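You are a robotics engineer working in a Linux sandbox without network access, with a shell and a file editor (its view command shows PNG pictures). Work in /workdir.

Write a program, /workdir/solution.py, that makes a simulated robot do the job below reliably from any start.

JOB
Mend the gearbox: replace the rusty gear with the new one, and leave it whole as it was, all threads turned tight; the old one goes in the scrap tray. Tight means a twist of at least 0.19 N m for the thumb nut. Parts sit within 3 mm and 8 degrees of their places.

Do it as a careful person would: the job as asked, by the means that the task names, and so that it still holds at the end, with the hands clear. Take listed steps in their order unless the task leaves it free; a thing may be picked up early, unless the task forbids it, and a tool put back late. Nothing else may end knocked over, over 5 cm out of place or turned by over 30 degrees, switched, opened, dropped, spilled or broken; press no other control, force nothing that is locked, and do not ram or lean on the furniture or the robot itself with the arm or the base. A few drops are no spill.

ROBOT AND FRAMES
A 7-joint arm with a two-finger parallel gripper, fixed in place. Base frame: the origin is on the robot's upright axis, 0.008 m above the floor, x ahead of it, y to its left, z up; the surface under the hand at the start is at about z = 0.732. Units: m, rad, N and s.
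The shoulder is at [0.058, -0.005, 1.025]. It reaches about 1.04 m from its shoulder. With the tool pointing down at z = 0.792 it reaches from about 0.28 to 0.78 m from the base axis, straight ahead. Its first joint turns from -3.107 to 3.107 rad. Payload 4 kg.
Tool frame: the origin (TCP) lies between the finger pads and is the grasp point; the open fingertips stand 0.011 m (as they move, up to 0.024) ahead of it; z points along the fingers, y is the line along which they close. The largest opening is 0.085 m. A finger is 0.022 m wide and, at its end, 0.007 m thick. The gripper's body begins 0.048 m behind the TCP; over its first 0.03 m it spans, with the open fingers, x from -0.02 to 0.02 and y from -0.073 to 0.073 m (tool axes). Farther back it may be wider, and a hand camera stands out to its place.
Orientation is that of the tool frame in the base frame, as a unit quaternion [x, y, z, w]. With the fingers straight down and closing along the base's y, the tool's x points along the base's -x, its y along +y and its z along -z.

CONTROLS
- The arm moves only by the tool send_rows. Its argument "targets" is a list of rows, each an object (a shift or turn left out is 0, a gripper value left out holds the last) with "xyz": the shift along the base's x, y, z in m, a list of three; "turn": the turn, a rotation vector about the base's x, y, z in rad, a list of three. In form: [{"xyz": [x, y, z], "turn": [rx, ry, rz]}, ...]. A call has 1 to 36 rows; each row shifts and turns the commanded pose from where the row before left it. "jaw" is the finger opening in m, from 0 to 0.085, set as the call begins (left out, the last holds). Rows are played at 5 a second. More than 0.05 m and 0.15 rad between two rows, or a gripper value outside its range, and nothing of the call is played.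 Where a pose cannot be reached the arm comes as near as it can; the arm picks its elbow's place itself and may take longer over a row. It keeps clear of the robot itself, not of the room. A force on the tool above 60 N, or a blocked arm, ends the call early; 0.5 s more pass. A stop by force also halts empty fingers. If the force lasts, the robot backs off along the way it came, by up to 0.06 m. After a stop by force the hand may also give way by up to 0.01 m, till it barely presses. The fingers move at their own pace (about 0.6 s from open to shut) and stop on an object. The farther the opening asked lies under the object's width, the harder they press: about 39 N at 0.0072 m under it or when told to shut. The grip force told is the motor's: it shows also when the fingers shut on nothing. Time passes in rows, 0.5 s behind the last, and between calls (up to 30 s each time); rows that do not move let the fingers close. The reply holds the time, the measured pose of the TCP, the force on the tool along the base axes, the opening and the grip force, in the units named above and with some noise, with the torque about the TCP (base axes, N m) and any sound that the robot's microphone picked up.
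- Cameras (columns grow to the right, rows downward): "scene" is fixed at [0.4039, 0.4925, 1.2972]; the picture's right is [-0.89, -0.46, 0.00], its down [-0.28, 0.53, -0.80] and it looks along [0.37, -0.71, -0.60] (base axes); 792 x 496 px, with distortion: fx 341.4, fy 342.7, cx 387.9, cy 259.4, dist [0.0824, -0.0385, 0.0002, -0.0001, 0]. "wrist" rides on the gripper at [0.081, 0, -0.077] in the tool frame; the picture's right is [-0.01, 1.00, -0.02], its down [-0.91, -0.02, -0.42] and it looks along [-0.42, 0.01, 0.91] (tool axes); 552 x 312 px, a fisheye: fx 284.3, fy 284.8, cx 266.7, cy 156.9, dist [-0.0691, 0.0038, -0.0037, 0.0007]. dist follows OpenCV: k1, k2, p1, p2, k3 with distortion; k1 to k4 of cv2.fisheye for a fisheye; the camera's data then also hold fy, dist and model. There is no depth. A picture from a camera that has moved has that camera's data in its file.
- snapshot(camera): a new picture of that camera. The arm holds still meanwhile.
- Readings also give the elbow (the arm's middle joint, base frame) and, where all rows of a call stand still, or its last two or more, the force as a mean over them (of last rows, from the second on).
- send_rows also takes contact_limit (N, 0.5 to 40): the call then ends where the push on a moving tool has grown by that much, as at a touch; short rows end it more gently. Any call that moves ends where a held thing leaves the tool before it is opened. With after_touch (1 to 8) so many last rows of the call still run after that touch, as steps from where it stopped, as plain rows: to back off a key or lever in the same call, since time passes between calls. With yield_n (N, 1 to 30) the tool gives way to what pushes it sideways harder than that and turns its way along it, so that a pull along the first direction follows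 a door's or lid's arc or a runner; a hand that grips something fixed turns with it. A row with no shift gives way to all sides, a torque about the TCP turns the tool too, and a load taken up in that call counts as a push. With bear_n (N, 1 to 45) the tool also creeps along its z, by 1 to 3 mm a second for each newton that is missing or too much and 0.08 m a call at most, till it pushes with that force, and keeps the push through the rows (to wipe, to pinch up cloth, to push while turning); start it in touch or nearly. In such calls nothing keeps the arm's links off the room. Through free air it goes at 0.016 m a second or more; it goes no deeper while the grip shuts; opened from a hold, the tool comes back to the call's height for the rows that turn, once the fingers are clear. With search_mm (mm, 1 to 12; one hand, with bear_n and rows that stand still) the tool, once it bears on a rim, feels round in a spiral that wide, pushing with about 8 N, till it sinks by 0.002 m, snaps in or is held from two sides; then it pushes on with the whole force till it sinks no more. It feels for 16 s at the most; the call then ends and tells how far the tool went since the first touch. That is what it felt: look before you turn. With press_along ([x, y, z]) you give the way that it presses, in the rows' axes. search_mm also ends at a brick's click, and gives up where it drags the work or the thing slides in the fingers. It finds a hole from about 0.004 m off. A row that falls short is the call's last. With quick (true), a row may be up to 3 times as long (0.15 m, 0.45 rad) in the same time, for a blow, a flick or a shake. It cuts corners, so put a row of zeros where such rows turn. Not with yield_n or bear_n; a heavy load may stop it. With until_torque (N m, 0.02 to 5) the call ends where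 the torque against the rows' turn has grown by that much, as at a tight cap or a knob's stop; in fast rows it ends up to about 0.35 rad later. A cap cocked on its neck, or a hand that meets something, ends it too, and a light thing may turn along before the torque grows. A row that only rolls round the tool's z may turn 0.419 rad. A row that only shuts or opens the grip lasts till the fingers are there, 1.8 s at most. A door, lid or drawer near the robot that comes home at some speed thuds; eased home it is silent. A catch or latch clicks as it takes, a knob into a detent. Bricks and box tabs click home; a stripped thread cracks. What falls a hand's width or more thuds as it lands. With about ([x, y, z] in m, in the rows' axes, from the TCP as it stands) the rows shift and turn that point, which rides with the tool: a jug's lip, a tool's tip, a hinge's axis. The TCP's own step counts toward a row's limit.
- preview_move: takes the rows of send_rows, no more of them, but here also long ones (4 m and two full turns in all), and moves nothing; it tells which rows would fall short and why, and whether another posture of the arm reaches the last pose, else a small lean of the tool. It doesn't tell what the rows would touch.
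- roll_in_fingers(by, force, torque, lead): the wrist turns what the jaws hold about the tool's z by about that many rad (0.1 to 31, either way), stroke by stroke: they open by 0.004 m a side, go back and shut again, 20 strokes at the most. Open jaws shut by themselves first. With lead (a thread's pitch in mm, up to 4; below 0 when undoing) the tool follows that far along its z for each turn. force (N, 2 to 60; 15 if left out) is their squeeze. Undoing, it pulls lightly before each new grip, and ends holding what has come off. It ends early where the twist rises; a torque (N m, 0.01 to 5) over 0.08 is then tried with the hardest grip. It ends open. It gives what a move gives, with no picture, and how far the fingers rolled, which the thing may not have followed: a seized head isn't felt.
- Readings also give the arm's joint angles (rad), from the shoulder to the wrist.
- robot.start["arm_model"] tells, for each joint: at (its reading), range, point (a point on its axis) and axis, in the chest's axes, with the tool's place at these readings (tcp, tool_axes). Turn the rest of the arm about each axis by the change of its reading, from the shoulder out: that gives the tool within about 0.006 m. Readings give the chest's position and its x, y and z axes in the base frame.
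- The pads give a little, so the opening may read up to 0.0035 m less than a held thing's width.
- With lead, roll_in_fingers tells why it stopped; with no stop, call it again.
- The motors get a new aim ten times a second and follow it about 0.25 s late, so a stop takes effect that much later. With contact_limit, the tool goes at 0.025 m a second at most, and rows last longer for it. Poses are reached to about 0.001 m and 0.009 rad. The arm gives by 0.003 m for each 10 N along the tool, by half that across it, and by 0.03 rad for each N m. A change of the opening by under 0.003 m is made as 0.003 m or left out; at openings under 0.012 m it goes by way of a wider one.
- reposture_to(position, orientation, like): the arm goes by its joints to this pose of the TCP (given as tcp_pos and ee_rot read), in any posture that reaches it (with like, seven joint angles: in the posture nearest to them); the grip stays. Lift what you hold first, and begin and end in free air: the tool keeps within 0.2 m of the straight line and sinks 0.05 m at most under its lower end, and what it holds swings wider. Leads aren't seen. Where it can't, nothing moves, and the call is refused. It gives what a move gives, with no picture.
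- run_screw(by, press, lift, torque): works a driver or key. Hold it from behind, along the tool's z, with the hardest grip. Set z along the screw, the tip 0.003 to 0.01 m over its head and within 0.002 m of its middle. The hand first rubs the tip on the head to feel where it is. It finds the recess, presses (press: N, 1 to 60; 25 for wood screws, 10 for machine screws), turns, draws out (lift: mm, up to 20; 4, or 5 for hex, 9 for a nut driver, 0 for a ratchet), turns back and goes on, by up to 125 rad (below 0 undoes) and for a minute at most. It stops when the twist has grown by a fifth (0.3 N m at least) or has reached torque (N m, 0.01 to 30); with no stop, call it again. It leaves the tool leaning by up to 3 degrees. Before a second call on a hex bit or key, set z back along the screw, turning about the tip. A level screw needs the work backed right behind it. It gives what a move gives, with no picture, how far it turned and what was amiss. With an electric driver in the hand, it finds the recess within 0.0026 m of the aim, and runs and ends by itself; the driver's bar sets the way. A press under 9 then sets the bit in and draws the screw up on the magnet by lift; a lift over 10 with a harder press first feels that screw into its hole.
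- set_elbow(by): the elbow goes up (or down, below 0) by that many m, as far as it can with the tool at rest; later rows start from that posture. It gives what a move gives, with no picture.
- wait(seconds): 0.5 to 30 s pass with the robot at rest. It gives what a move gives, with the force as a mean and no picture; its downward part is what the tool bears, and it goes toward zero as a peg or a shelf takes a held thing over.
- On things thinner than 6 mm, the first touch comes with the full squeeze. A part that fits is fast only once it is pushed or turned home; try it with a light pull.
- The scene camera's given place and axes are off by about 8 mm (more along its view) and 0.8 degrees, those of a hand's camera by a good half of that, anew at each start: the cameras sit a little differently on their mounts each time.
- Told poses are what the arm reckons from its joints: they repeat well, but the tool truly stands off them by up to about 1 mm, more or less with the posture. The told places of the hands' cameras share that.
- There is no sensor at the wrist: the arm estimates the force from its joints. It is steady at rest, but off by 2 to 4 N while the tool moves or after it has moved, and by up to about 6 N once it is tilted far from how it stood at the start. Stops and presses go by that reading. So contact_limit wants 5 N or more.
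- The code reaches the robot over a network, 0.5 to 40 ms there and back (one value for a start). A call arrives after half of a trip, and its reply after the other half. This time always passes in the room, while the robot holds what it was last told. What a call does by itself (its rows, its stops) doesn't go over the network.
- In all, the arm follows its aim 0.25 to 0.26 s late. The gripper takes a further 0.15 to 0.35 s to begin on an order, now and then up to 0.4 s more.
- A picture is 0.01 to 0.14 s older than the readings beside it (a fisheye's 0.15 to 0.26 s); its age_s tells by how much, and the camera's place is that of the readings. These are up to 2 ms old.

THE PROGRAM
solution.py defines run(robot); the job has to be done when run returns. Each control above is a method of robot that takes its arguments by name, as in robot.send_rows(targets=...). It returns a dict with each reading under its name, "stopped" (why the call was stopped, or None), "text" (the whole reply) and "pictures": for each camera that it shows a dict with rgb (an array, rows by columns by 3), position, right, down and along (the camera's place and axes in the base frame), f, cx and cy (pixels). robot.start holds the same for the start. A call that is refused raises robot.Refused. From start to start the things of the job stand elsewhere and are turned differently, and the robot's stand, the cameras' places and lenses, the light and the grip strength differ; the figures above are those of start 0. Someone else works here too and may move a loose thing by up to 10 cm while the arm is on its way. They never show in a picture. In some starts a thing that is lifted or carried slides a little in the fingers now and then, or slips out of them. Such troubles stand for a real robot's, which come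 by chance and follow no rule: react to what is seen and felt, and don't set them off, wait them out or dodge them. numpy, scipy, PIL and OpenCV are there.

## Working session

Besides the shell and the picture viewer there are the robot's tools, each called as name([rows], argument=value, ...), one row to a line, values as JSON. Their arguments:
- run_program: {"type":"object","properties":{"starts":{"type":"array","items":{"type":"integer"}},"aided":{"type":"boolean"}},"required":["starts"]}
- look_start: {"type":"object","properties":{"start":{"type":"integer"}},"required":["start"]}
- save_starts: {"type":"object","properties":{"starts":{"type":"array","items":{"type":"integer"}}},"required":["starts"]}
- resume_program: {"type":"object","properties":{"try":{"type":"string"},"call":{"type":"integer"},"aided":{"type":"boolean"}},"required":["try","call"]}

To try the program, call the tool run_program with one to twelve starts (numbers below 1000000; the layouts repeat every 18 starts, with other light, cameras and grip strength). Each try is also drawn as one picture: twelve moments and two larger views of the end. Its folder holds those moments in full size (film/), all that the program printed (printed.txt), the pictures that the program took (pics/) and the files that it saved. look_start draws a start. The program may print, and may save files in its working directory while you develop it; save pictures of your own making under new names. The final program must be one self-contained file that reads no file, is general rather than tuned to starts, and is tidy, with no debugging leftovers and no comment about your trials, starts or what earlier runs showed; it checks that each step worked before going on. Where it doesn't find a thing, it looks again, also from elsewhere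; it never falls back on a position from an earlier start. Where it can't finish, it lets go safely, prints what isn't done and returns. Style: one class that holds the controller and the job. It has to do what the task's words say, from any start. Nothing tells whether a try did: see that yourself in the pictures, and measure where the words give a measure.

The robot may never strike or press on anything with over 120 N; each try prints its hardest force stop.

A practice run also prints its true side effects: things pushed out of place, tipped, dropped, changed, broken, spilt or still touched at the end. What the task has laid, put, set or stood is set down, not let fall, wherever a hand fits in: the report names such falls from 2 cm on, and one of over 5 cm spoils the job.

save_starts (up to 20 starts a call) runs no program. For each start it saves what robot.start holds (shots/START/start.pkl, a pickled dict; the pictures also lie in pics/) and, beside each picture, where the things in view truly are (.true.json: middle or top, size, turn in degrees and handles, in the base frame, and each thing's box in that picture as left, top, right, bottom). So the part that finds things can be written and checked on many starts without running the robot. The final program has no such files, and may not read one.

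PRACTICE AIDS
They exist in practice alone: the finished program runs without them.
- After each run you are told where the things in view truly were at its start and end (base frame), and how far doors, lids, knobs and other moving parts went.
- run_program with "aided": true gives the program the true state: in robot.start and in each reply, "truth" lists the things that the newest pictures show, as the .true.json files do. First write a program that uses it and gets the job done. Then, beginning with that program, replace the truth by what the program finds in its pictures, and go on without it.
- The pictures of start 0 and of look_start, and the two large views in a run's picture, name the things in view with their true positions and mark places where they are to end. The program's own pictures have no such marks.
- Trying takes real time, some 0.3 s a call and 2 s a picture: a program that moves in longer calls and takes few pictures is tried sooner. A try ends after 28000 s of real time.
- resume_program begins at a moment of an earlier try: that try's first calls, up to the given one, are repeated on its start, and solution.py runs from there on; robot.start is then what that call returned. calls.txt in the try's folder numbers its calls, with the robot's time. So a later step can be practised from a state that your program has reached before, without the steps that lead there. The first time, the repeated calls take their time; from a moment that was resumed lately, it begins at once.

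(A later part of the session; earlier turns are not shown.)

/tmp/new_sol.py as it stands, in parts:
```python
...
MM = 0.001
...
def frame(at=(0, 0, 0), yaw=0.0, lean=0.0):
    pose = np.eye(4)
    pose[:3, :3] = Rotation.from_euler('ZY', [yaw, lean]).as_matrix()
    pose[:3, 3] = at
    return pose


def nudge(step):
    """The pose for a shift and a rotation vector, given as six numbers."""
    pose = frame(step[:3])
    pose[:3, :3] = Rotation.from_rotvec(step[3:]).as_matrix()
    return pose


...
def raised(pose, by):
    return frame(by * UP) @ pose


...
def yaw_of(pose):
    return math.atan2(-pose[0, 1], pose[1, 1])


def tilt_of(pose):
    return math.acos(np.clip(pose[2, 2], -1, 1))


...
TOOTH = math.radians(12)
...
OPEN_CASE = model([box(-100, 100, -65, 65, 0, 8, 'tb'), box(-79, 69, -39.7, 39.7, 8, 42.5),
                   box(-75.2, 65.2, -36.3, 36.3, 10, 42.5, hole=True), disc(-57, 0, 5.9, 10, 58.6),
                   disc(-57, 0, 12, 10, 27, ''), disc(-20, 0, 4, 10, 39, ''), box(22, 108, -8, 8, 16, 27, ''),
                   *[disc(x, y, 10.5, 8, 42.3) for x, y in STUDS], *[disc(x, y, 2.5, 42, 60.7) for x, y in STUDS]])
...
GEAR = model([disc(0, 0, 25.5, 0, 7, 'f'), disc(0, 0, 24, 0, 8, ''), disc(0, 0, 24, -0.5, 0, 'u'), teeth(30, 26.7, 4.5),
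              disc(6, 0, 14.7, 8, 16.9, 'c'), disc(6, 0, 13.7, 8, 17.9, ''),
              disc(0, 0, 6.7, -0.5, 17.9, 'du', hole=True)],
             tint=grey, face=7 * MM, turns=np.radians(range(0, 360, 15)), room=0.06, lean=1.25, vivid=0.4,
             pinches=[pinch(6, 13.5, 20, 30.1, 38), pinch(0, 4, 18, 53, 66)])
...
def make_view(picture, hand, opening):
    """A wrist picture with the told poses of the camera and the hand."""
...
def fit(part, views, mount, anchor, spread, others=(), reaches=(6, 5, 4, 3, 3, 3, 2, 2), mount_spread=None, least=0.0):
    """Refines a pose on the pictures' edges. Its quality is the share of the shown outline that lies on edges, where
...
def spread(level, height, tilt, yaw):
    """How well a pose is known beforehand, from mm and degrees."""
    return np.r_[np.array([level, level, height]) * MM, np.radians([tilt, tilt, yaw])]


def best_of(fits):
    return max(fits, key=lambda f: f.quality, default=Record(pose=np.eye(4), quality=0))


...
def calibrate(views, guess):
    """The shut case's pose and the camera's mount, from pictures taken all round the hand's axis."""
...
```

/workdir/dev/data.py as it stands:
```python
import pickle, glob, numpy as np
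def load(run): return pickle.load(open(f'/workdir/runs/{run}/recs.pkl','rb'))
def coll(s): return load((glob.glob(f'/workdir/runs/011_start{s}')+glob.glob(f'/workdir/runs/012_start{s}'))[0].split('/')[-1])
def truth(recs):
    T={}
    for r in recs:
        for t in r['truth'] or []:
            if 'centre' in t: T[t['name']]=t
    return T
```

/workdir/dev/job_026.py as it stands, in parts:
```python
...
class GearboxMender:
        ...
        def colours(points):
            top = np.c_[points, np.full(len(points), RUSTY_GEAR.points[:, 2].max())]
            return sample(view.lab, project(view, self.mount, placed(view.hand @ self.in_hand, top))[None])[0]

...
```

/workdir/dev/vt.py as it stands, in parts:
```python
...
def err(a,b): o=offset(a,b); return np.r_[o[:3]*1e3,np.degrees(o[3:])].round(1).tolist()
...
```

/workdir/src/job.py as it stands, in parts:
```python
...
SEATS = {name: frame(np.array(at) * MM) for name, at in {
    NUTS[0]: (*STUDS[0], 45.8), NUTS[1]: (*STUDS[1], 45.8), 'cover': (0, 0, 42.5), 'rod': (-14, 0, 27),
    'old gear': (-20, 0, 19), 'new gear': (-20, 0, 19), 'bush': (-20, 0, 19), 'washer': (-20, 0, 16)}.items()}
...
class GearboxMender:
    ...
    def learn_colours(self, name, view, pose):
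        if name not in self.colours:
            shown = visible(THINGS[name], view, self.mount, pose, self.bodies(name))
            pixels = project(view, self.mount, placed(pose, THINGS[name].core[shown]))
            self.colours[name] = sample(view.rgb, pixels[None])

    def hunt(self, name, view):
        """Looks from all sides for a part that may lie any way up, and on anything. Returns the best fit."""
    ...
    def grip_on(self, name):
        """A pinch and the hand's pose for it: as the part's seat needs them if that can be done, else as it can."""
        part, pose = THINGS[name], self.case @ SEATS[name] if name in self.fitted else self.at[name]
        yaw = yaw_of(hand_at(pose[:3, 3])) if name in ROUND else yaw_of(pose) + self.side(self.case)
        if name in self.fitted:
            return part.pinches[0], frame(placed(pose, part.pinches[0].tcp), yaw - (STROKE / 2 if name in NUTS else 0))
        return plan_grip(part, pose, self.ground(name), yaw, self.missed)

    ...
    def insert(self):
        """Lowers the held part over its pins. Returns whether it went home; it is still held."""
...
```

run_program(starts=[300,301,302,303,304,305,306,307,308,309,310,311])

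```text
start 300: the program ran to its end; ended at 1081 s after 375 calls; force stops 0; side effects: none; picture: runs/092_start300/film.png
truly, at the start (base frame, m): gear case middle [0.669, 0.258, 0.763], turned -144.0 degrees; gear middle [0.703, 0.494, 0.75], turned -126.0 degrees; drive pinion middle [0.715, 0.292, 0.772], turned -144.0 degrees; drive slider middle [0.616, 0.22, 0.759], turned -144.0 degrees; slider wiper middle [0.614, 0.219, 0.766], turned -144.0 degrees; gear case cover middle [0.673, 0.261, 0.784], turned -144.0 degrees; thumb nut middle [0.672, 0.322, 0.786], turned -144.0 degrees; thumb nut middle [0.666, 0.194, 0.786], turned -144.0 degrees; scrap tray top [0.762, -0.015, 0.736], turned -41.0 degrees; scrap tray middle [0.762, -0.015, 0.745], turned -41.0 degrees
truly, at the end (base frame, m): gear case middle [0.669, 0.258, 0.763], turned -144.0 degrees; drive pinion middle [0.715, 0.292, 0.772], turned -143.0 degrees; drive slider middle [0.617, 0.22, 0.759], turned -144.0 degrees; slider wiper middle [0.615, 0.219, 0.766], turned -144.0 degrees; gear case cover middle [0.674, 0.262, 0.784], turned -144.0 degrees; thumb nut middle [0.672, 0.322, 0.786], turned 42.0 degrees; thumb nut middle [0.666, 0.194, 0.786], turned 41.0 degrees; rusty gear middle [0.761, -0.015, 0.745], turned -173.0 degrees; scrap tray top [0.762, -0.015, 0.736], turned -41.0 degrees; scrap tray middle [0.762, -0.015, 0.745], turned -41.0 degrees; gearbox leaflet middle [0.954, 0.291, 0.865], turned -78.0 degrees; gear board middle [0.655, 0.515, 0.741], turned -101.0 degrees
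the rod slipped out of the fingers
the rod slipped out of the fingers
The gearbox is mended.

start 301: the program ran to its end; ended at 1087 s after 362 calls; force stops 0; side effects: none; picture: runs/092_start301/film.png
truly, at the start (base frame, m): gear case middle [0.575, 0.135, 0.776], turned -132.0 degrees; gear middle [0.73, 0.437, 0.763], turned 157.0 degrees; drive pinion middle [0.613, 0.177, 0.785], turned -132.0 degrees; drive slider middle [0.532, 0.086, 0.772], turned -132.0 degrees; slider wiper middle [0.531, 0.085, 0.78], turned -132.0 degrees; gear case cover middle [0.579, 0.139, 0.797], turned -132.0 degrees; thumb nut middle [0.565, 0.198, 0.799], turned -132.0 degrees; thumb nut middle [0.586, 0.072, 0.799], turned -132.0 degrees; scrap tray top [0.707, -0.13, 0.749], turned -103.0 degrees; scrap tray middle [0.707, -0.13, 0.758], turned -103.0 degrees; green work t-shirt middle [0.762, -0.359, 0.805], its own corners (two of the hem, then the upper outer ends) [[0.805, -0.28, 0.752], [0.783, -0.318, 0.752], [0.726, -0.28, 0.768], [0.743, -0.276, 0.751]], the middle of its top edge [0.752, -0.377, 0.847], 10% lying open; small laundry basket middle [0.757, -0.366, 0.79], turned -97.0 degrees
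truly, at the end (base frame, m): gear case middle [0.575, 0.135, 0.776], turned -132.0 degrees; thrust washer middle [0.589, 0.15, 0.763], turned -131.0 degrees; gear middle [0.73, 0.437, 0.763], turned 157.0 degrees; drive pinion middle [0.613, 0.177, 0.785], turned -132.0 degrees; drive slider middle [0.532, 0.086, 0.772], turned -131.0 degrees; connecting rod middle [0.506, -0.057, 0.749], turned -154.0 degrees; slider wiper middle [0.531, 0.085, 0.78], turned -131.0 degrees; gear case cover middle [0.405, 0.018, 0.755], turned -144.0 degrees; thumb nut middle [0.491, 0.23, 0.753], turned 88.0 degrees; thumb nut middle [0.441, 0.174, 0.753], turned 99.0 degrees; rusty gear middle [0.706, -0.128, 0.766], turned -157.0 degrees; scrap tray top [0.707, -0.13, 0.749], turned -103.0 degrees; scrap tray middle [0.707, -0.13, 0.758], turned -103.0 degrees; gear board middle [0.726, 0.42, 0.754], turned -103.0 degrees; gearbox leaflet middle [0.958, 0.076, 0.878], turned -110.0 degrees
the old gear slipped out of the fingers
stopped: the bush is not to be seen. Not done: have the bush on; have the new gear on; have the rod on; have the cover on; have the first nut on; have the second nut on

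start 302: the program ran to its end; ended at 996 s after 358 calls; force stops 0; side effects: none; picture: runs/092_start302/film.png
truly, at the start (base frame, m): gear case middle [0.54, 0.076, 0.771], turned -155.0 degrees; gear middle [0.696, 0.326, 0.759], turned 111.0 degrees; drive pinion middle [0.592, 0.1, 0.78], turned -155.0 degrees; drive slider middle [0.481, 0.048, 0.768], turned -155.0 degrees; slider wiper middle [0.479, 0.048, 0.775], turned -155.0 degrees; gear case cover middle [0.545, 0.078, 0.792], turned -155.0 degrees; thumb nut middle [0.556, 0.138, 0.794], turned -155.0 degrees; thumb nut middle [0.525, 0.014, 0.794], turned -155.0 degrees; scrap tray top [0.689, -0.134, 0.745], turned -93.0 degrees; scrap tray middle [0.689, -0.134, 0.753], turned -93.0 degrees
truly, at the end (base frame, m): gear case middle [0.54, 0.076, 0.771], turned -155.0 degrees; drive pinion middle [0.592, 0.1, 0.78], turned -154.0 degrees; drive slider middle [0.48, 0.047, 0.768], turned -155.0 degrees; slider wiper middle [0.479, 0.047, 0.775], turned -155.0 degrees; gear case cover middle [0.545, 0.078, 0.792], turned -155.0 degrees; thumb nut middle [0.555, 0.138, 0.794], turned 33.0 degrees; thumb nut middle [0.525, 0.013, 0.794], turned 33.0 degrees; rusty gear middle [0.69, -0.135, 0.754], turned 174.0 degrees; scrap tray top [0.689, -0.134, 0.745], turned -93.0 degrees; scrap tray middle [0.689, -0.134, 0.753], turned -93.0 degrees; gearbox leaflet middle [0.879, 0.127, 0.874], turned -83.0 degrees; gear board middle [0.618, 0.388, 0.749], turned -91.0 degrees
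the rod slipped out of the fingers
the cover slipped out of the fingers
The gearbox is mended.

start 303: the program ran to its end; ended at 1113 s after 396 calls; force stops 0; side effects: none; picture: runs/092_start303/film.png
truly, at the start (base frame, m): gear case middle [0.626, 0.031, 0.766], turned -107.0 degrees; gear middle [0.812, 0.276, 0.754], turned 117.0 degrees; drive pinion middle [0.643, 0.085, 0.775], turned -107.0 degrees; drive slider middle [0.608, -0.032, 0.763], turned -107.0 degrees; gear case cover middle [0.628, 0.035, 0.787], turned -107.0 degrees; thumb nut middle [0.59, 0.083, 0.789], turned -107.0 degrees; thumb nut middle [0.663, -0.022, 0.789], turned -107.0 degrees; scrap tray top [0.731, -0.246, 0.74], turned -95.0 degrees
truly, at the end (base frame, m): gear case middle [0.626, 0.031, 0.766], turned -107.0 degrees; drive pinion middle [0.642, 0.085, 0.775], turned -107.0 degrees; drive slider middle [0.607, -0.031, 0.763], turned -107.0 degrees; slider wiper middle [0.607, -0.033, 0.77], turned -107.0 degrees; gear case cover middle [0.627, 0.036, 0.787], turned -107.0 degrees; thumb nut middle [0.59, 0.083, 0.789], turned 78.0 degrees; thumb nut middle [0.662, -0.022, 0.789], turned 143.0 degrees; rusty gear middle [0.731, -0.245, 0.749], turned -135.0 degrees; scrap tray top [0.731, -0.246, 0.74], turned -95.0 degrees; scrap tray middle [0.731, -0.246, 0.748], turned -95.0 degrees; gear board middle [0.786, 0.289, 0.744], turned -112.0 degrees; gearbox leaflet middle [1.023, 0.087, 0.868], turned -90.0 degrees
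the second nut slipped out of the fingers
The gearbox is mended.

start 304: the program ran to its end; ended at 1039 s after 353 calls; force stops 0; side effects: none; picture: runs/092_start304/film.png
truly, at the start (base frame, m): gear case middle [0.686, 0.184, 0.767], turned -100.0 degrees; gear middle [0.706, 0.469, 0.75], turned -147.0 degrees; drive pinion middle [0.695, 0.24, 0.776], turned -100.0 degrees; drive slider middle [0.674, 0.12, 0.763], turned -100.0 degrees; gear case cover middle [0.686, 0.189, 0.788], turned -100.0 degrees; thumb nut middle [0.643, 0.232, 0.79], turned -100.0 degrees; thumb nut middle [0.728, 0.136, 0.79], turned -100.0 degrees; scrap tray top [0.668, -0.094, 0.74], turned -57.0 degrees
truly, at the end (base frame, m): gear case middle [0.685, 0.184, 0.767], turned -100.0 degrees; drive pinion middle [0.695, 0.24, 0.776], turned -101.0 degrees; drive slider middle [0.675, 0.12, 0.763], turned -100.0 degrees; slider wiper middle [0.674, 0.118, 0.77], turned -100.0 degrees; gear case cover middle [0.687, 0.189, 0.788], turned -100.0 degrees; thumb nut middle [0.643, 0.232, 0.79], turned 91.0 degrees; thumb nut middle [0.728, 0.136, 0.79], turned 92.0 degrees; rusty gear middle [0.669, -0.094, 0.749], turned -129.0 degrees; scrap tray top [0.668, -0.094, 0.74], turned -57.0 degrees; scrap tray middle [0.668, -0.094, 0.749], turned -57.0 degrees; gearbox leaflet middle [0.912, 0.261, 0.869], turned -82.0 degrees; gear board middle [0.594, 0.452, 0.745], turned -68.0 degrees
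The gearbox is mended.

start 305: the program ran to its end; ended at 1004 s after 352 calls; force stops 0; side effects: none; picture: runs/092_start305/film.png
truly, at the start (base frame, m): gear case middle [0.69, 0.044, 0.779], turned -48.0 degrees; gear middle [0.755, 0.297, 0.766], turned 152.0 degrees; drive pinion middle [0.651, 0.085, 0.788], turned -48.0 degrees; drive slider middle [0.734, -0.004, 0.775], turned -48.0 degrees; gear case cover middle [0.686, 0.047, 0.8], turned -48.0 degrees; thumb nut middle [0.626, 0.039, 0.802], turned -48.0 degrees; thumb nut middle [0.754, 0.048, 0.802], turned -48.0 degrees; scrap tray top [0.741, -0.189, 0.752], turned -115.0 degrees
truly, at the end (base frame, m): gear case middle [0.69, 0.044, 0.779], turned -48.0 degrees; drive pinion middle [0.651, 0.086, 0.788], turned -43.0 degrees; drive slider middle [0.734, -0.004, 0.775], turned -48.0 degrees; slider wiper middle [0.735, -0.005, 0.783], turned -48.0 degrees; gear case cover middle [0.687, 0.048, 0.8], turned -47.0 degrees; thumb nut middle [0.626, 0.04, 0.802], turned 147.0 degrees; thumb nut middle [0.754, 0.048, 0.802], turned 143.0 degrees; rusty gear middle [0.738, -0.188, 0.761], turned -64.0 degrees; scrap tray top [0.741, -0.189, 0.752], turned -115.0 degrees; scrap tray middle [0.741, -0.189, 0.761], turned -115.0 degrees; gearbox leaflet middle [0.996, 0.171, 0.881], turned -94.0 degrees; gear board middle [0.761, 0.379, 0.757], turned -91.0 degrees
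The gearbox is mended.

start 306: the program ran to its end; ended at 913 s after 324 calls; force stops 0; side effects: none; picture: runs/092_start306/film.png
truly, at the start (base frame, m): gear case middle [0.559, 0.04, 0.763], turned -94.0 degrees; gear middle [0.644, 0.304, 0.75], turned 126.0 degrees; drive pinion middle [0.563, 0.097, 0.772], turned -94.0 degrees; drive slider middle [0.554, -0.025, 0.76], turned -94.0 degrees; slider wiper middle [0.554, -0.027, 0.767], turned -94.0 degrees; gear case cover middle [0.559, 0.045, 0.784], turned -94.0 degrees; thumb nut middle [0.512, 0.084, 0.786], turned -94.0 degrees; thumb nut middle [0.605, -0.003, 0.786], turned -94.0 degrees; scrap tray top [0.555, -0.165, 0.736], turned -88.0 degrees; scrap tray middle [0.555, -0.165, 0.745], turned -88.0 degrees; green work t-shirt middle [0.672, -0.378, 0.792], its own corners (two of the hem, then the upper outer ends) [[0.709, -0.295, 0.739], [0.69, -0.335, 0.739], [0.63, -0.302, 0.755], [0.647, -0.297, 0.739]], the middle of its top edge [0.664, -0.396, 0.834], 10% lying open; small laundry basket middle [0.668, -0.385, 0.777], turned -92.0 degrees
truly, at the end (base frame, m): gear case middle [0.558, 0.04, 0.763], turned -95.0 degrees; drive pinion middle [0.563, 0.097, 0.772], turned -95.0 degrees; drive slider middle [0.553, -0.025, 0.76], turned -94.0 degrees; slider wiper middle [0.553, -0.027, 0.767], turned -94.0 degrees; gear case cover middle [0.559, 0.045, 0.784], turned -94.0 degrees; thumb nut middle [0.512, 0.084, 0.786], turned 98.0 degrees; thumb nut middle [0.605, -0.004, 0.786], turned 97.0 degrees; rusty gear middle [0.555, -0.165, 0.745], turned -121.0 degrees; scrap tray top [0.555, -0.165, 0.736], turned -88.0 degrees; gearbox leaflet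 middle [0.817, 0.033, 0.865], turned -101.0 degrees; scrap tray middle [0.555, -0.165, 0.745], turned -88.0 degrees; green work t-shirt middle [0.672, -0.378, 0.792], its own corners (two of the hem, then the upper outer ends) [[0.709, -0.295, 0.739], [0.69, -0.335, 0.739], [0.63, -0.302, 0.755], [0.647, -0.297, 0.739]], the middle of its top edge [0.664, -0.396, 0.834], 10% lying open; small laundry basket middle [0.668, -0.385, 0.777], turned -92.0 degrees; gear board middle [0.56, 0.378, 0.741], turned -88.0 degrees
The gearbox is mended.

start 307: the program ran to its end; ended at 935 s after 326 calls; force stops 0; side effects: none; picture: runs/092_start307/film.png
truly, at the start (base frame, m): gear case middle [0.66, 0.058, 0.773], turned -150.0 degrees; gear middle [0.657, 0.329, 0.76], turned -141.0 degrees; drive pinion middle [0.71, 0.086, 0.782], turned -150.0 degrees; drive slider middle [0.604, 0.026, 0.769], turned -150.0 degrees; slider wiper middle [0.602, 0.025, 0.776], turned -150.0 degrees; gear case cover middle [0.664, 0.06, 0.794], turned -150.0 degrees; thumb nut middle [0.67, 0.121, 0.796], turned -150.0 degrees; thumb nut middle [0.65, -0.005, 0.796], turned -150.0 degrees; scrap tray top [0.705, -0.147, 0.746], turned -110.0 degrees; scrap tray middle [0.705, -0.147, 0.755], turned -110.0 degrees
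truly, at the end (base frame, m): gear case middle [0.66, 0.058, 0.773], turned -150.0 degrees; drive pinion middle [0.709, 0.086, 0.782], turned -150.0 degrees; drive slider middle [0.604, 0.026, 0.769], turned -151.0 degrees; slider wiper middle [0.602, 0.025, 0.776], turned -151.0 degrees; gear case cover middle [0.664, 0.061, 0.794], turned -151.0 degrees; thumb nut middle [0.67, 0.121, 0.796], turned 36.0 degrees; thumb nut middle [0.65, -0.005, 0.796], turned 40.0 degrees; rusty gear middle [0.706, -0.147, 0.755], turned -176.0 degrees; scrap tray top [0.705, -0.147, 0.746], turned -110.0 degrees; scrap tray middle [0.705, -0.147, 0.755], turned -110.0 degrees; gearbox leaflet middle [0.933, 0.154, 0.875], turned -85.0 degrees; green work t-shirt middle [0.748, -0.38, 0.802], its own corners (two of the hem, then the upper outer ends) [[0.788, -0.298, 0.749], [0.768, -0.337, 0.749], [0.708, -0.302, 0.765], [0.725, -0.297, 0.748]], the middle of its top edge [0.739, -0.398, 0.843], 10% lying open; gear board middle [0.667, 0.367, 0.751], turned -90.0 degrees; small laundry basket middle [0.744, -0.386, 0.787], turned -94.0 degrees
The gearbox is mended.

start 308: the program ran to its end; ended at 953 s after 332 calls; force stops 0; side effects: none; picture: runs/092_start308/film.png
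truly, at the start (base frame, m): gear case middle [0.694, 0.112, 0.762], turned -61.0 degrees; gear middle [0.738, 0.36, 0.75], turned 97.0 degrees; drive pinion middle [0.667, 0.162, 0.771], turned -61.0 degrees; drive slider middle [0.726, 0.055, 0.759], turned -61.0 degrees; gear case cover middle [0.692, 0.116, 0.783], turned -61.0 degrees; thumb nut middle [0.631, 0.123, 0.785], turned -61.0 degrees; thumb nut middle [0.757, 0.101, 0.785], turned -61.0 degrees; scrap tray top [0.847, -0.072, 0.736], turned -121.0 degrees
truly, at the end (base frame, m): gear case middle [0.694, 0.112, 0.762], turned -61.0 degrees; drive pinion middle [0.667, 0.162, 0.771], turned -61.0 degrees; drive slider middle [0.726, 0.055, 0.759], turned -61.0 degrees; slider wiper middle [0.727, 0.053, 0.766], turned -61.0 degrees; gear case cover middle [0.693, 0.116, 0.783], turned -61.0 degrees; thumb nut middle [0.631, 0.123, 0.785], turned 123.0 degrees; thumb nut middle [0.757, 0.101, 0.785], turned 126.0 degrees; rusty gear middle [0.834, -0.069, 0.745], turned -76.0 degrees; scrap tray top [0.847, -0.072, 0.736], turned -121.0 degrees; scrap tray middle [0.847, -0.072, 0.744], turned -121.0 degrees; gearbox leaflet middle [0.974, 0.269, 0.865], turned -75.0 degrees; gear board middle [0.703, 0.44, 0.74], turned -89.0 degrees
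truly, parts that move: brown shipping carton back wall turns from 90 (shut) to 0 (open) degrees: 178 at the start, 178 to 178 on the way, 178 at the end; brown shipping carton back top flap turns from 90 (shut) to 0 (open) degrees: 0 at the start, 0 to 0 on the way, 0 at the end
The gearbox is mended.

start 309: the program ran to its end; ended at 897 s after 317 calls; force stops 0; side effects: none; picture: runs/092_start309/film.png
truly, at the start (base frame, m): gear case middle [0.706, 0.119, 0.768], turned -54.0 degrees; gear middle [0.665, 0.309, 0.756], turned 149.0 degrees; drive pinion middle [0.673, 0.165, 0.777], turned -54.0 degrees; gear case cover middle [0.703, 0.123, 0.789], turned -54.0 degrees; thumb nut middle [0.642, 0.123, 0.791], turned -54.0 degrees; thumb nut middle [0.77, 0.116, 0.791], turned -54.0 degrees; scrap tray top [0.757, -0.103, 0.742], turned -71.0 degrees
truly, at the end (base frame, m): gear case middle [0.706, 0.119, 0.768], turned -55.0 degrees; drive pinion middle [0.673, 0.165, 0.777], turned -78.0 degrees; drive slider middle [0.743, 0.066, 0.765], turned -54.0 degrees; slider wiper middle [0.744, 0.065, 0.772], turned -54.0 degrees; gear case cover middle [0.703, 0.124, 0.789], turned -54.0 degrees; thumb nut middle [0.642, 0.123, 0.791], turned 130.0 degrees; thumb nut middle [0.77, 0.115, 0.791], turned 137.0 degrees; rusty gear middle [0.758, -0.103, 0.751], turned -72.0 degrees; scrap tray top [0.757, -0.103, 0.742], turned -71.0 degrees; scrap tray middle [0.757, -0.103, 0.75], turned -71.0 degrees; gearbox leaflet middle [0.93, 0.162, 0.87], turned -88.0 degrees; gear board middle [0.655, 0.419, 0.746], turned -80.0 degrees
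The gearbox is mended.

start 310: the program ran to its end; ended at 982 s after 358 calls; force stops 0; side effects: none; picture: runs/092_start310/film.png
truly, at the start (base frame, m): gear case middle [0.471, 0.311, 0.772], turned -70.0 degrees; gear middle [0.52, 0.527, 0.759], turned 170.0 degrees; drive pinion middle [0.452, 0.365, 0.781], turned -70.0 degrees; drive slider middle [0.493, 0.25, 0.768], turned -70.0 degrees; gear case cover middle [0.469, 0.316, 0.793], turned -70.0 degrees; thumb nut middle [0.41, 0.332, 0.795], turned -70.0 degrees; thumb nut middle [0.532, 0.291, 0.795], turned -70.0 degrees; scrap tray top [0.636, 0.024, 0.745], turned -90.0 degrees; gear board middle [0.523, 0.583, 0.75], turned -93.0 degrees
truly, at the end (base frame, m): gear case middle [0.471, 0.311, 0.772], turned -70.0 degrees; drive pinion middle [0.452, 0.364, 0.781], turned -68.0 degrees; drive slider middle [0.493, 0.25, 0.768], turned -70.0 degrees; slider wiper middle [0.494, 0.248, 0.776], turned -70.0 degrees; gear case cover middle [0.469, 0.316, 0.793], turned -70.0 degrees; thumb nut middle [0.41, 0.331, 0.795], turned 132.0 degrees; thumb nut middle [0.532, 0.29, 0.795], turned 118.0 degrees; rusty gear middle [0.636, 0.024, 0.754], turned -110.0 degrees; scrap tray top [0.636, 0.024, 0.745], turned -90.0 degrees; gearbox leaflet middle [0.822, 0.396, 0.874], turned -90.0 degrees; scrap tray middle [0.636, 0.024, 0.754], turned -90.0 degrees; gear board middle [0.523, 0.583, 0.75], turned -93.0 degrees
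the first nut slipped out of the fingers
The gearbox is mended.

start 311: the program ran to its end; ended at 919 s after 323 calls; force stops 0; side effects: none; picture: runs/092_start311/film.png
truly, at the start (base frame, m): gear case middle [0.629, 0.26, 0.772], turned -50.0 degrees; gear middle [0.685, 0.55, 0.76], turned -46.0 degrees; drive pinion middle [0.593, 0.304, 0.781], turned -50.0 degrees; drive slider middle [0.671, 0.211, 0.769], turned -50.0 degrees; gear case cover middle [0.626, 0.264, 0.793], turned -50.0 degrees; thumb nut middle [0.565, 0.259, 0.795], turned -50.0 degrees; thumb nut middle [0.693, 0.262, 0.795], turned -50.0 degrees; scrap tray top [0.724, -0.007, 0.746], turned -91.0 degrees
truly, at the end (base frame, m): gear case middle [0.629, 0.26, 0.772], turned -50.0 degrees; drive pinion middle [0.593, 0.304, 0.781], turned -49.0 degrees; drive slider middle [0.671, 0.211, 0.769], turned -50.0 degrees; slider wiper middle [0.673, 0.21, 0.776], turned -50.0 degrees; gear case cover middle [0.626, 0.263, 0.793], turned -50.0 degrees; thumb nut middle [0.565, 0.258, 0.795], turned 136.0 degrees; thumb nut middle [0.693, 0.262, 0.795], turned 136.0 degrees; rusty gear middle [0.724, -0.007, 0.755], turned -74.0 degrees; scrap tray top [0.724, -0.007, 0.746], turned -91.0 degrees; scrap tray middle [0.724, -0.007, 0.754], turned -91.0 degrees; gearbox leaflet middle [0.944, 0.332, 0.875], turned -91.0 degrees; gear board middle [0.672, 0.541, 0.75], turned -75.0 degrees
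The gearbox is mended.
```

```bash
cd /workdir; cmp solution.py /tmp/new_sol.py && cp solution.py dev/solution_092.py; ls runs/092_start301; ls runs/092_start301/pics | wc -l; ls runs/092_start301/pics | grep png | sed -n '20,75p' | tr '\n' ' '; sed -n '115,215p' runs/092_start301/calls.txt | awk '{printf "%s:%s:%s ", $1,$2,substr($4,1,4)}'
```

```text
calls.txt
film
film.png
pics
printed.txt
solution.py
266
112_wrist.png 118_wrist.png 121_wrist.png 128_wrist.png 133_wrist.png 136_wrist.png 142_wrist.png 148_wrist.png 150_wrist.png 158_wrist.png 160_wrist.png 162_wrist.png 164_wrist.png 166_wrist.png 170_wrist.png 175_wrist.png 191_wrist.png 198_wrist.png 200_wrist.png 202_wrist.png 205_wrist.png 207_wrist.png 209_wrist.png 211_wrist.png 213_wrist.png 216_wrist.png 218_wrist.png 220_wrist.png 222_wrist.png 224_wrist.png 227_wrist.png 229_wrist.png 231_wrist.png 233_wrist.png 235_wrist.png 238_wrist.png 240_wrist.png 242_wrist.png 244_wrist.png 246_wrist.png 249_wrist.png 251_wrist.png 253_wrist.png 256_wrist.png 258_wrist.png 260_wrist.png 263_wrist.png 265_wrist.png 267_wrist.png 269_wrist.png 271_wrist.png 273_wrist.png 276_wrist.png 278_wrist.png 281_wrist.png 284_wrist.png 115:345.8:send 116:347.5:send 117:347.5:snap 118:351.9:send 119:351.9:snap 120:354.4:send 121:357.7:send 122:359.0:send 123:360.6:send 124:362.3:send 125:366.6:send 126:366.6:snap 127:370.8:send 128:370.8:snap 129:374.2:send 130:374.2:snap 131:378.4:send 132:378.4:snap 133:385.3:send 134:385.4:snap 135:395.6:send 136:397.3:set_ 137:397.3:snap 138:399.0:send 139:401.4:send 140:403.0:send 141:404.5:send 142:404.5:snap 143:406.8:send 144:414.5:send 145:417.0:send 146:421.5:send 147:423.1:send 148:424.2:send 149:431.1:send 150:432.2:send 151:439.1:send 152:440.2:send 153:447.2:send 154:448.2:send 155:453.2:send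 156:453.2:snap 157:455.1:send 158:458.8:send 159:460.8:send 160:462.5:send 161:468.7:send 162:468.7:snap 163:474.9:send 164:474.9:snap 165:480.6:send 166:480.7:snap 167:487.7:send 168:487.7:snap 169:492.6:send 170:492.6:snap 171:496.7:send 172:496.7:snap 173:503.7:send 174:503.7:snap 175:512.3:send 176:512.3:snap 177:516.4:send 178:516.5:snap 179:523.4:send 180:523.4:snap 181:532.2:send 182:532.2:snap 183:536.4:send 184:536.4:snap 185:543.3:send 186:543.3:snap 187:552.0:send 188:552.1:snap 189:556.2:send 190:556.2:snap 191:563.2:send 192:563.2:snap 193:572.6:send 194:572.6:snap 195:576.7:send 196:576.8:snap 197:583.7:send 198:583.7:snap 199:592.6:send 200:592.6:snap 201:596.8:send 202:596.8:snap 203:603.7:send 204:603.7:snap 205:611.6:send 206:611.6:snap 207:615.8:send 208:615.8:snap 209:622.7:send 210:622.7:snap 211:631.0:send 212:631.1:snap 213:632.9:send 214:639.6:send 215:639.6:snap 
```

View /workdir/runs/092_start301/film.png

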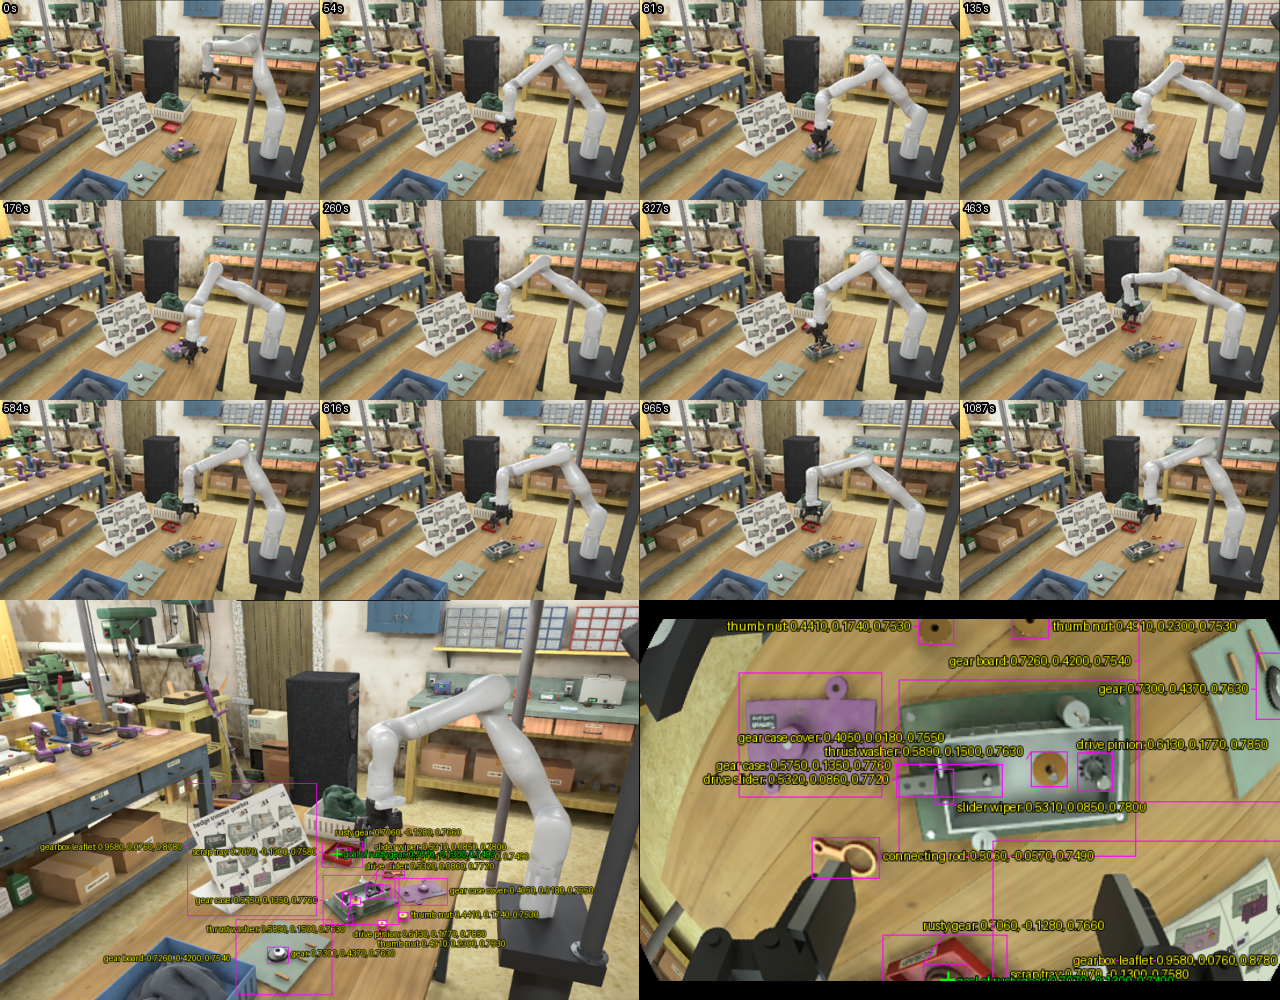

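```bash
cd /workdir && cat > dev/pp.py <<'EOF'
import sys,cv2,numpy as np
run=sys.argv[1]; cols=int(sys.argv[2]); ims=[]
for n in sys.argv[3:]:
    im=cv2.imread(f'/workdir/runs/{run}/pics/{int(n):03d}_wrist.png')[:,70:470]
    cv2.putText(im,n,(5,20),0,.7,(0,255,255),2); ims.append(im)
ims+=[ims[0]*0]*(-len(ims)%cols)
cv2.imwrite('/workdir/pics/a.png',np.vstack([np.hstack(ims[i:i+cols]) for i in range(0,len(ims),cols)]))
EOF
python3 dev/pp.py 092_start301 4 150 158 160 162 164 166 170 175 191 198 200 202
```

```text
(no output)
```

View /workdir/pics/a.png

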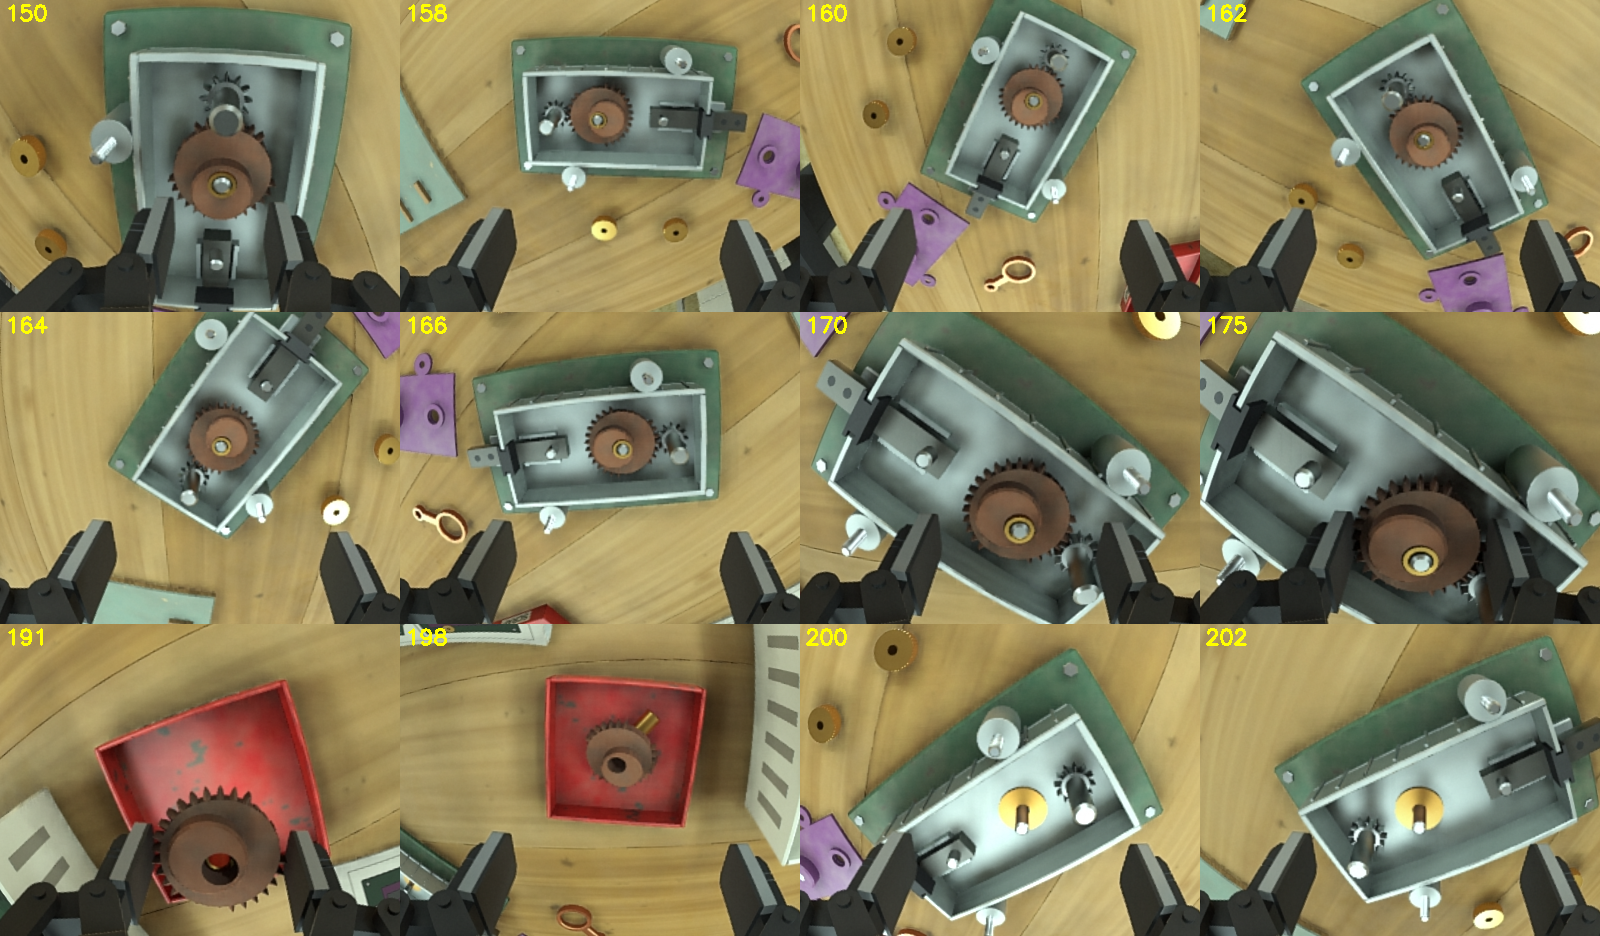

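```bash
cd /workdir && cat runs/092_start301/pics/162_wrist.json | cut -c1-900; echo; ls runs/092_start301/pics | grep png | head -14 | tr '\n' ' '; ls dev/*.py | tr '\n' ' '; grep -l "_wrist.json\|\.json" dev/*.py
```

```text
{"position": [0.6596, 0.1768, 0.9747], "right": [0.3089, -0.9502, -0.042], "down": [-0.862, -0.2984, 0.4098], "along": [-0.4019, -0.0904, -0.9113], "f": 313.8, "cx": 279.3, "cy": 158.7, "fy": 314.3, "dist": [-0.0766, -0.0189, -0.0052, 0.0009], "model": "fisheye", "age_s": 0.181}

000_scene.png 000_wrist.png 004_wrist.png 006_wrist.png 009_wrist.png 011_wrist.png 013_wrist.png 016_wrist.png 019_wrist.png 021_wrist.png 024_wrist.png 026_wrist.png 031_wrist.png 034_wrist.png dev/b1.py dev/b2.py dev/b3.py dev/b4.py dev/ba.py dev/base.py dev/bz.py dev/c167.py dev/c174.py dev/d1.py dev/d2.py dev/d3.py dev/data.py dev/dims.py dev/e1.py dev/e2.py dev/e3.py dev/e4.py dev/e5.py dev/e6.py dev/e7.py dev/ed.py dev/final_051.py dev/gi.py dev/inner.py dev/j.py dev/job_016.py dev/job_026.py dev/job_033.py dev/job_034.py dev/job_039.py dev/job_046.py dev/job_047.py dev/job_051.py dev/job_084.py dev/k.py dev/k2.py dev/lk.py dev/m1.py dev/m10.py dev/m11.py dev/m2.py dev/m3.py dev/m4.py dev/m5.py dev/m6.py dev/m7.py dev/m8.py dev/m9.py dev/mem.py dev/mk_cal.py dev/mkb.py dev/mkg.py dev/mkset.py dev/mont.py dev/nh.py dev/ny.py dev/og.py dev/og2.py dev/ov.py dev/pp.py dev/q.py dev/r.py dev/r164.py dev/r167.py dev/r174.py dev/r174b.py dev/rcol.py dev/restore.py dev/rnut.py dev/rold.py dev/s.py dev/sh2.py dev/show.py dev/solution_092.py dev/t1.py dev/t10.py dev/t11.py dev/t12.py dev/t2.py dev/t3.py dev/t4.py dev/t5.py dev/t6.py dev/t65.py dev/t7.py dev/t8.py dev/t9.py dev/tail.py dev/tb.py dev/tb2.py dev/tb3.py dev/tg.py dev/tg2.py dev/tg3.py dev/tg4.py dev/th.py dev/th2.py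 dev/to1.py dev/tq.py dev/tr.py dev/ty.py dev/uh.py dev/v0.py dev/v3.py dev/vision_016.py dev/vision_026.py dev/vision_033.py dev/vision_034.py dev/vision_039.py dev/vision_051.py dev/vt.py dev/w1.py dev/w2.py dev/w3.py dev/x0.py dev/x1.py dev/x10.py dev/x11.py dev/x2.py dev/x3.py dev/x4.py dev/x5.py dev/x6.py dev/x7.py dev/x8.py dev/x9.py 
```

```bash
cd /workdir/dev && cat > off.py <<'EOF'
from vt import *
import json
sys.path.insert(0,'/workdir'); import solution as S
def loader(run):
    def pic(n):
        p=json.load(open(f'/workdir/runs/{run}/pics/{n:03d}_wrist.json')); p['rgb']=cv2.imread(f'/workdir/runs/{run}/pics/{n:03d}_wrist.png')[...,::-1].copy(); return p
    e0=make_view(pic(0),np.eye(4),.085).eye; e0[:3,3]=[-.081,0,.077]
    def V(n,w=.085):
        v=make_view(pic(n),np.eye(4),w); v.hand=v.eye@np.linalg.inv(e0); return v
    return V
def mender(V,cal,guess):
    f=S.calibrate([V(n) for n in cal],guess); print('cal',f.quality,err(guess,f.pose),err(np.eye(4),f.mount))
    m=S.GearboxMender(Record(start=dict(tcp_pos=[.5,0,1],ee_rot=[0,1,0,0],grip_width=.085)))
    m.case,m.mount,m.table=f.pose,f.mount,f.pose[2,3]; m.travel=lambda *a,**k:None
    return m
EOF
cat > o301.py <<'EOF'
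from off import *
V=loader('092_start301'); m=mender(V,(19,21,24,26),frame((.575,.135,.7455),math.radians(-132)))
m.fitted={'old gear','bush','washer'}; seat=m.case@S.SEATS['old gear']
m.learn_colours('old gear',V(150,.038),seat); m.colours['first nut']=m.colours['old gear']
m.fitted.discard('old gear'); m.at['old gear']=frame([*seat[:2,3],m.table],yaw_of(seat))
it=iter([V(164),V(166)]); m.look=lambda:next(it)
_fit=S.fit
def fit2(*a,**k):
    f=_fit(*a,**k); print('  fit',round(f.quality,2),err(seat,f.pose)); return f
S.fit=fit2
f=m.hunt('old gear',V(162)); print(f.quality,err(seat,f.pose),tilt_of(f.pose))
m.at['old gear']=f.pose; g,h=m.grip_on('old gear'); print(g.width,err(seat,h))
m.at['old gear']=seat; g,h=m.grip_on('old gear'); print(g.width,err(seat,h))
EOF
time python3 o301.py
```

```text
cal 0.8290929203539823 [-0.5, 0.2, -3.1, -0.0, 0.0, 0.4] [2.7, 1.1, -0.1, -0.4, -0.1, -0.1]
  fit 0.03 [-1.1, 0.2, -20.9, 0.1, 0.1, 0.1]
  fit 0.71 [0.6, -0.3, 0.0, 0.1, 2.1, 3.6]
  fit 0.71 [0.5, -0.3, -0.0, 0.5, 2.5, 4.7]
  fit 0.68 [0.6, -0.3, 0.2, -2.9, 1.0, -9.1]
  fit 0.69 [0.6, -0.2, 0.3, 2.3, 1.9, 11.2]
  fit 0.7 [0.5, -0.3, -0.0, -2.6, 2.0, -7.0]
  fit 0.73 [0.4, -0.3, -0.2, -0.5, 3.0, 1.0]
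  fit 0.56 [0.8, -0.3, 0.7, 1.3, 2.1, -68.4]
  fit 0.58 [1.0, -0.5, 0.7, -10.9, 2.8, 140.8]
  fit 0.59 [0.7, -0.3, 0.6, 1.5, 3.3, -71.6]
  fit 0.49 [0.8, -0.3, 0.6, -1.3, 1.0, 88.9]
  fit 0.53 [0.8, -0.4, 0.7, -3.5, 1.1, 142.4]
  fit 0.61 [1.1, -0.4, 1.0, -12.7, 2.6, 169.8]
  fit 0.51 [0.8, -0.3, 0.7, -1.5, -0.1, 112.4]
  fit 0.19 [6.2, 2.5, -18.4, -0.8, -1.8, 44.4]
  fit 0.24 [170.9, -23.2, -22.3, 2.4, -0.1, 86.6]
  fit 0.67 [0.8, -0.3, 0.3, -0.0, -0.0, 3.5]
  fit 0.28 [0.3, -1.2, 23.8, -180.0, -1.5, -0.0]
0.8792644757433491 [0.4, -0.3, -0.2, -0.5, 3.0, 1.0] 0.05375538488207657
0.030100000000000002 [7.1, -0.1, 33.0, 0.0, -0.0, 1.0]
0.030100000000000002 [6.0, -0.0, 33.5, 0.0, -0.0, 0.0]
real	0m21.613s
user	0m21.820s
sys	0m0.292s
```

```bash
cd /workdir/dev && cat >> o301.py <<'EOF'
print('actual hand',err(seat,raised(V(170).hand,-.028)))
S.fit=_fit
for o in ([1.0, -0.5, 0.7, -10.9, 2.8, 140.8],[0.8, -0.4, 0.7, -3.5, 1.1, 142.4],[1.1, -0.4, 1.0, -12.7, 2.6, 169.8],[0.8, -0.3, 0.7, -1.5, -0.1, 112.4],[0.8, -0.3, 0.7, 1.3, 2.1, -68.4],[0.3, -1.2, 23.8, -180.0, -1.5, -0.0]):
    m.at['old gear']=seat@nudge(np.r_[np.array(o[:3])*MM,np.radians(o[3:])]); g,h=m.grip_on('old gear'); print(o,g.width,err(seat,h))
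EOF
sed -i 's/^f=m.hunt.*$/f=Record(pose=seat)/' o301.py; python3 o301.py; ls ../runs/092_start309/pics | grep png | sed -n '27,60p' | cut -c1-3 | tr '\n' ' '
```

```text
cal 0.8290929203539823 [-0.5, 0.2, -3.1, -0.0, 0.0, 0.4] [2.7, 1.1, -0.1, -0.4, -0.1, -0.1]
0.030100000000000002 [6.0, -0.0, 33.5, 0.0, -0.0, 0.0]
0.030100000000000002 [6.0, -0.0, 33.5, 0.0, -0.0, 0.0]
actual hand [1.7, 5.8, 28.1, -7.6, 3.9, 124.1]
[1.0, -0.5, 0.7, -10.9, 2.8, 140.8] 0.030100000000000002 [-5.3, 4.4, 34.2, 0.0, -0.0, -32.8]
[0.8, -0.4, 0.7, -3.5, 1.1, 142.4] 0.030100000000000002 [-2.8, 1.2, 33.9, -0.0, -0.0, 124.4]
[1.1, -0.4, 1.0, -12.7, 2.6, 169.8] 0.030100000000000002 [-7.9, 1.4, 33.4, -5.1, 0.4, 170.1]
[0.8, -0.3, 0.7, -1.5, -0.1, 112.4] 0.030100000000000002 [-2.9, 8.2, 34.1, -0.0, -0.0, 112.4]
[0.8, -0.3, 0.7, 1.3, 2.1, -68.4] 0.030100000000000002 [3.2, -6.4, 33.9, 0.0, -0.0, -68.4]
[0.3, -1.2, 23.8, -180.0, -1.5, -0.0] 0.053 [0.3, -1.2, 37.8, 0.0, -0.0, -125.0]
147 149 155 157 159 166 168 175 177 179 182 188 190 198 200 202 209 211 216 218 221 227 232 234 237 243 249 255 260 266 271 276 282 292 
```

```bash
cd /workdir; ls runs/092_start309/pics | grep png | sed -n '1,27p' | cut -c1-3 | tr '\n' ' '; python3 dev/pp.py 092_start309 4 141 159 209 216 232 234 237 249 2>&1 | tail -1
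```

```text
000 000 004 006 009 011 013 016 019 021 024 026 032 035 037 040 073 079 083 113 118 121 127 133 135 142 147 TypeError: 'NoneType' object is not subscriptable
```

```bash
cd /workdir && python3 dev/pp.py 092_start309 4 157 177 209 216 221 234 237 249 && cd dev && cat > o309.py <<'EOF'
from off import *
V=loader('092_start309'); m=mender(V,(19,21,24,26),frame((.706,.119,.738),math.radians(-54)))
seat=m.case@S.SEATS['new gear']
for n in (221,227,232,234,237):
    v=V(n,.038)
    f=best_of(fit(GEAR,[v],m.mount,seat@frame(yaw=t),spread(.7,2,1,4),[(OPEN_CASE,m.case)]) for t in (0,-TOOTH,TOOTH)); print(n,round(f.quality,2),err(seat,f.pose))
EOF
python3 o309.py
```

```text
cal 0.816598955310505 [0.2, -0.1, -3.9, 0.0, 0.0, -0.7] [-2.0, 1.4, 2.4, 0.1, 0.2, 0.1]
221 0.0 [-0.0, 0.0, 0.0, 0.0, 0.0, -0.0]
227 0.02 [-0.4, -0.0, -1.1, -0.0, -0.2, 1.4]
232 0.06 [0.0, 0.6, -0.0, -0.1, -0.1, -1.7]
234 0.05 [-0.0, 0.1, 0.2, -0.0, -0.0, -12.2]
237 0.03 [-0.2, 0.1, 1.5, -0.1, -0.2, 12.4]
```

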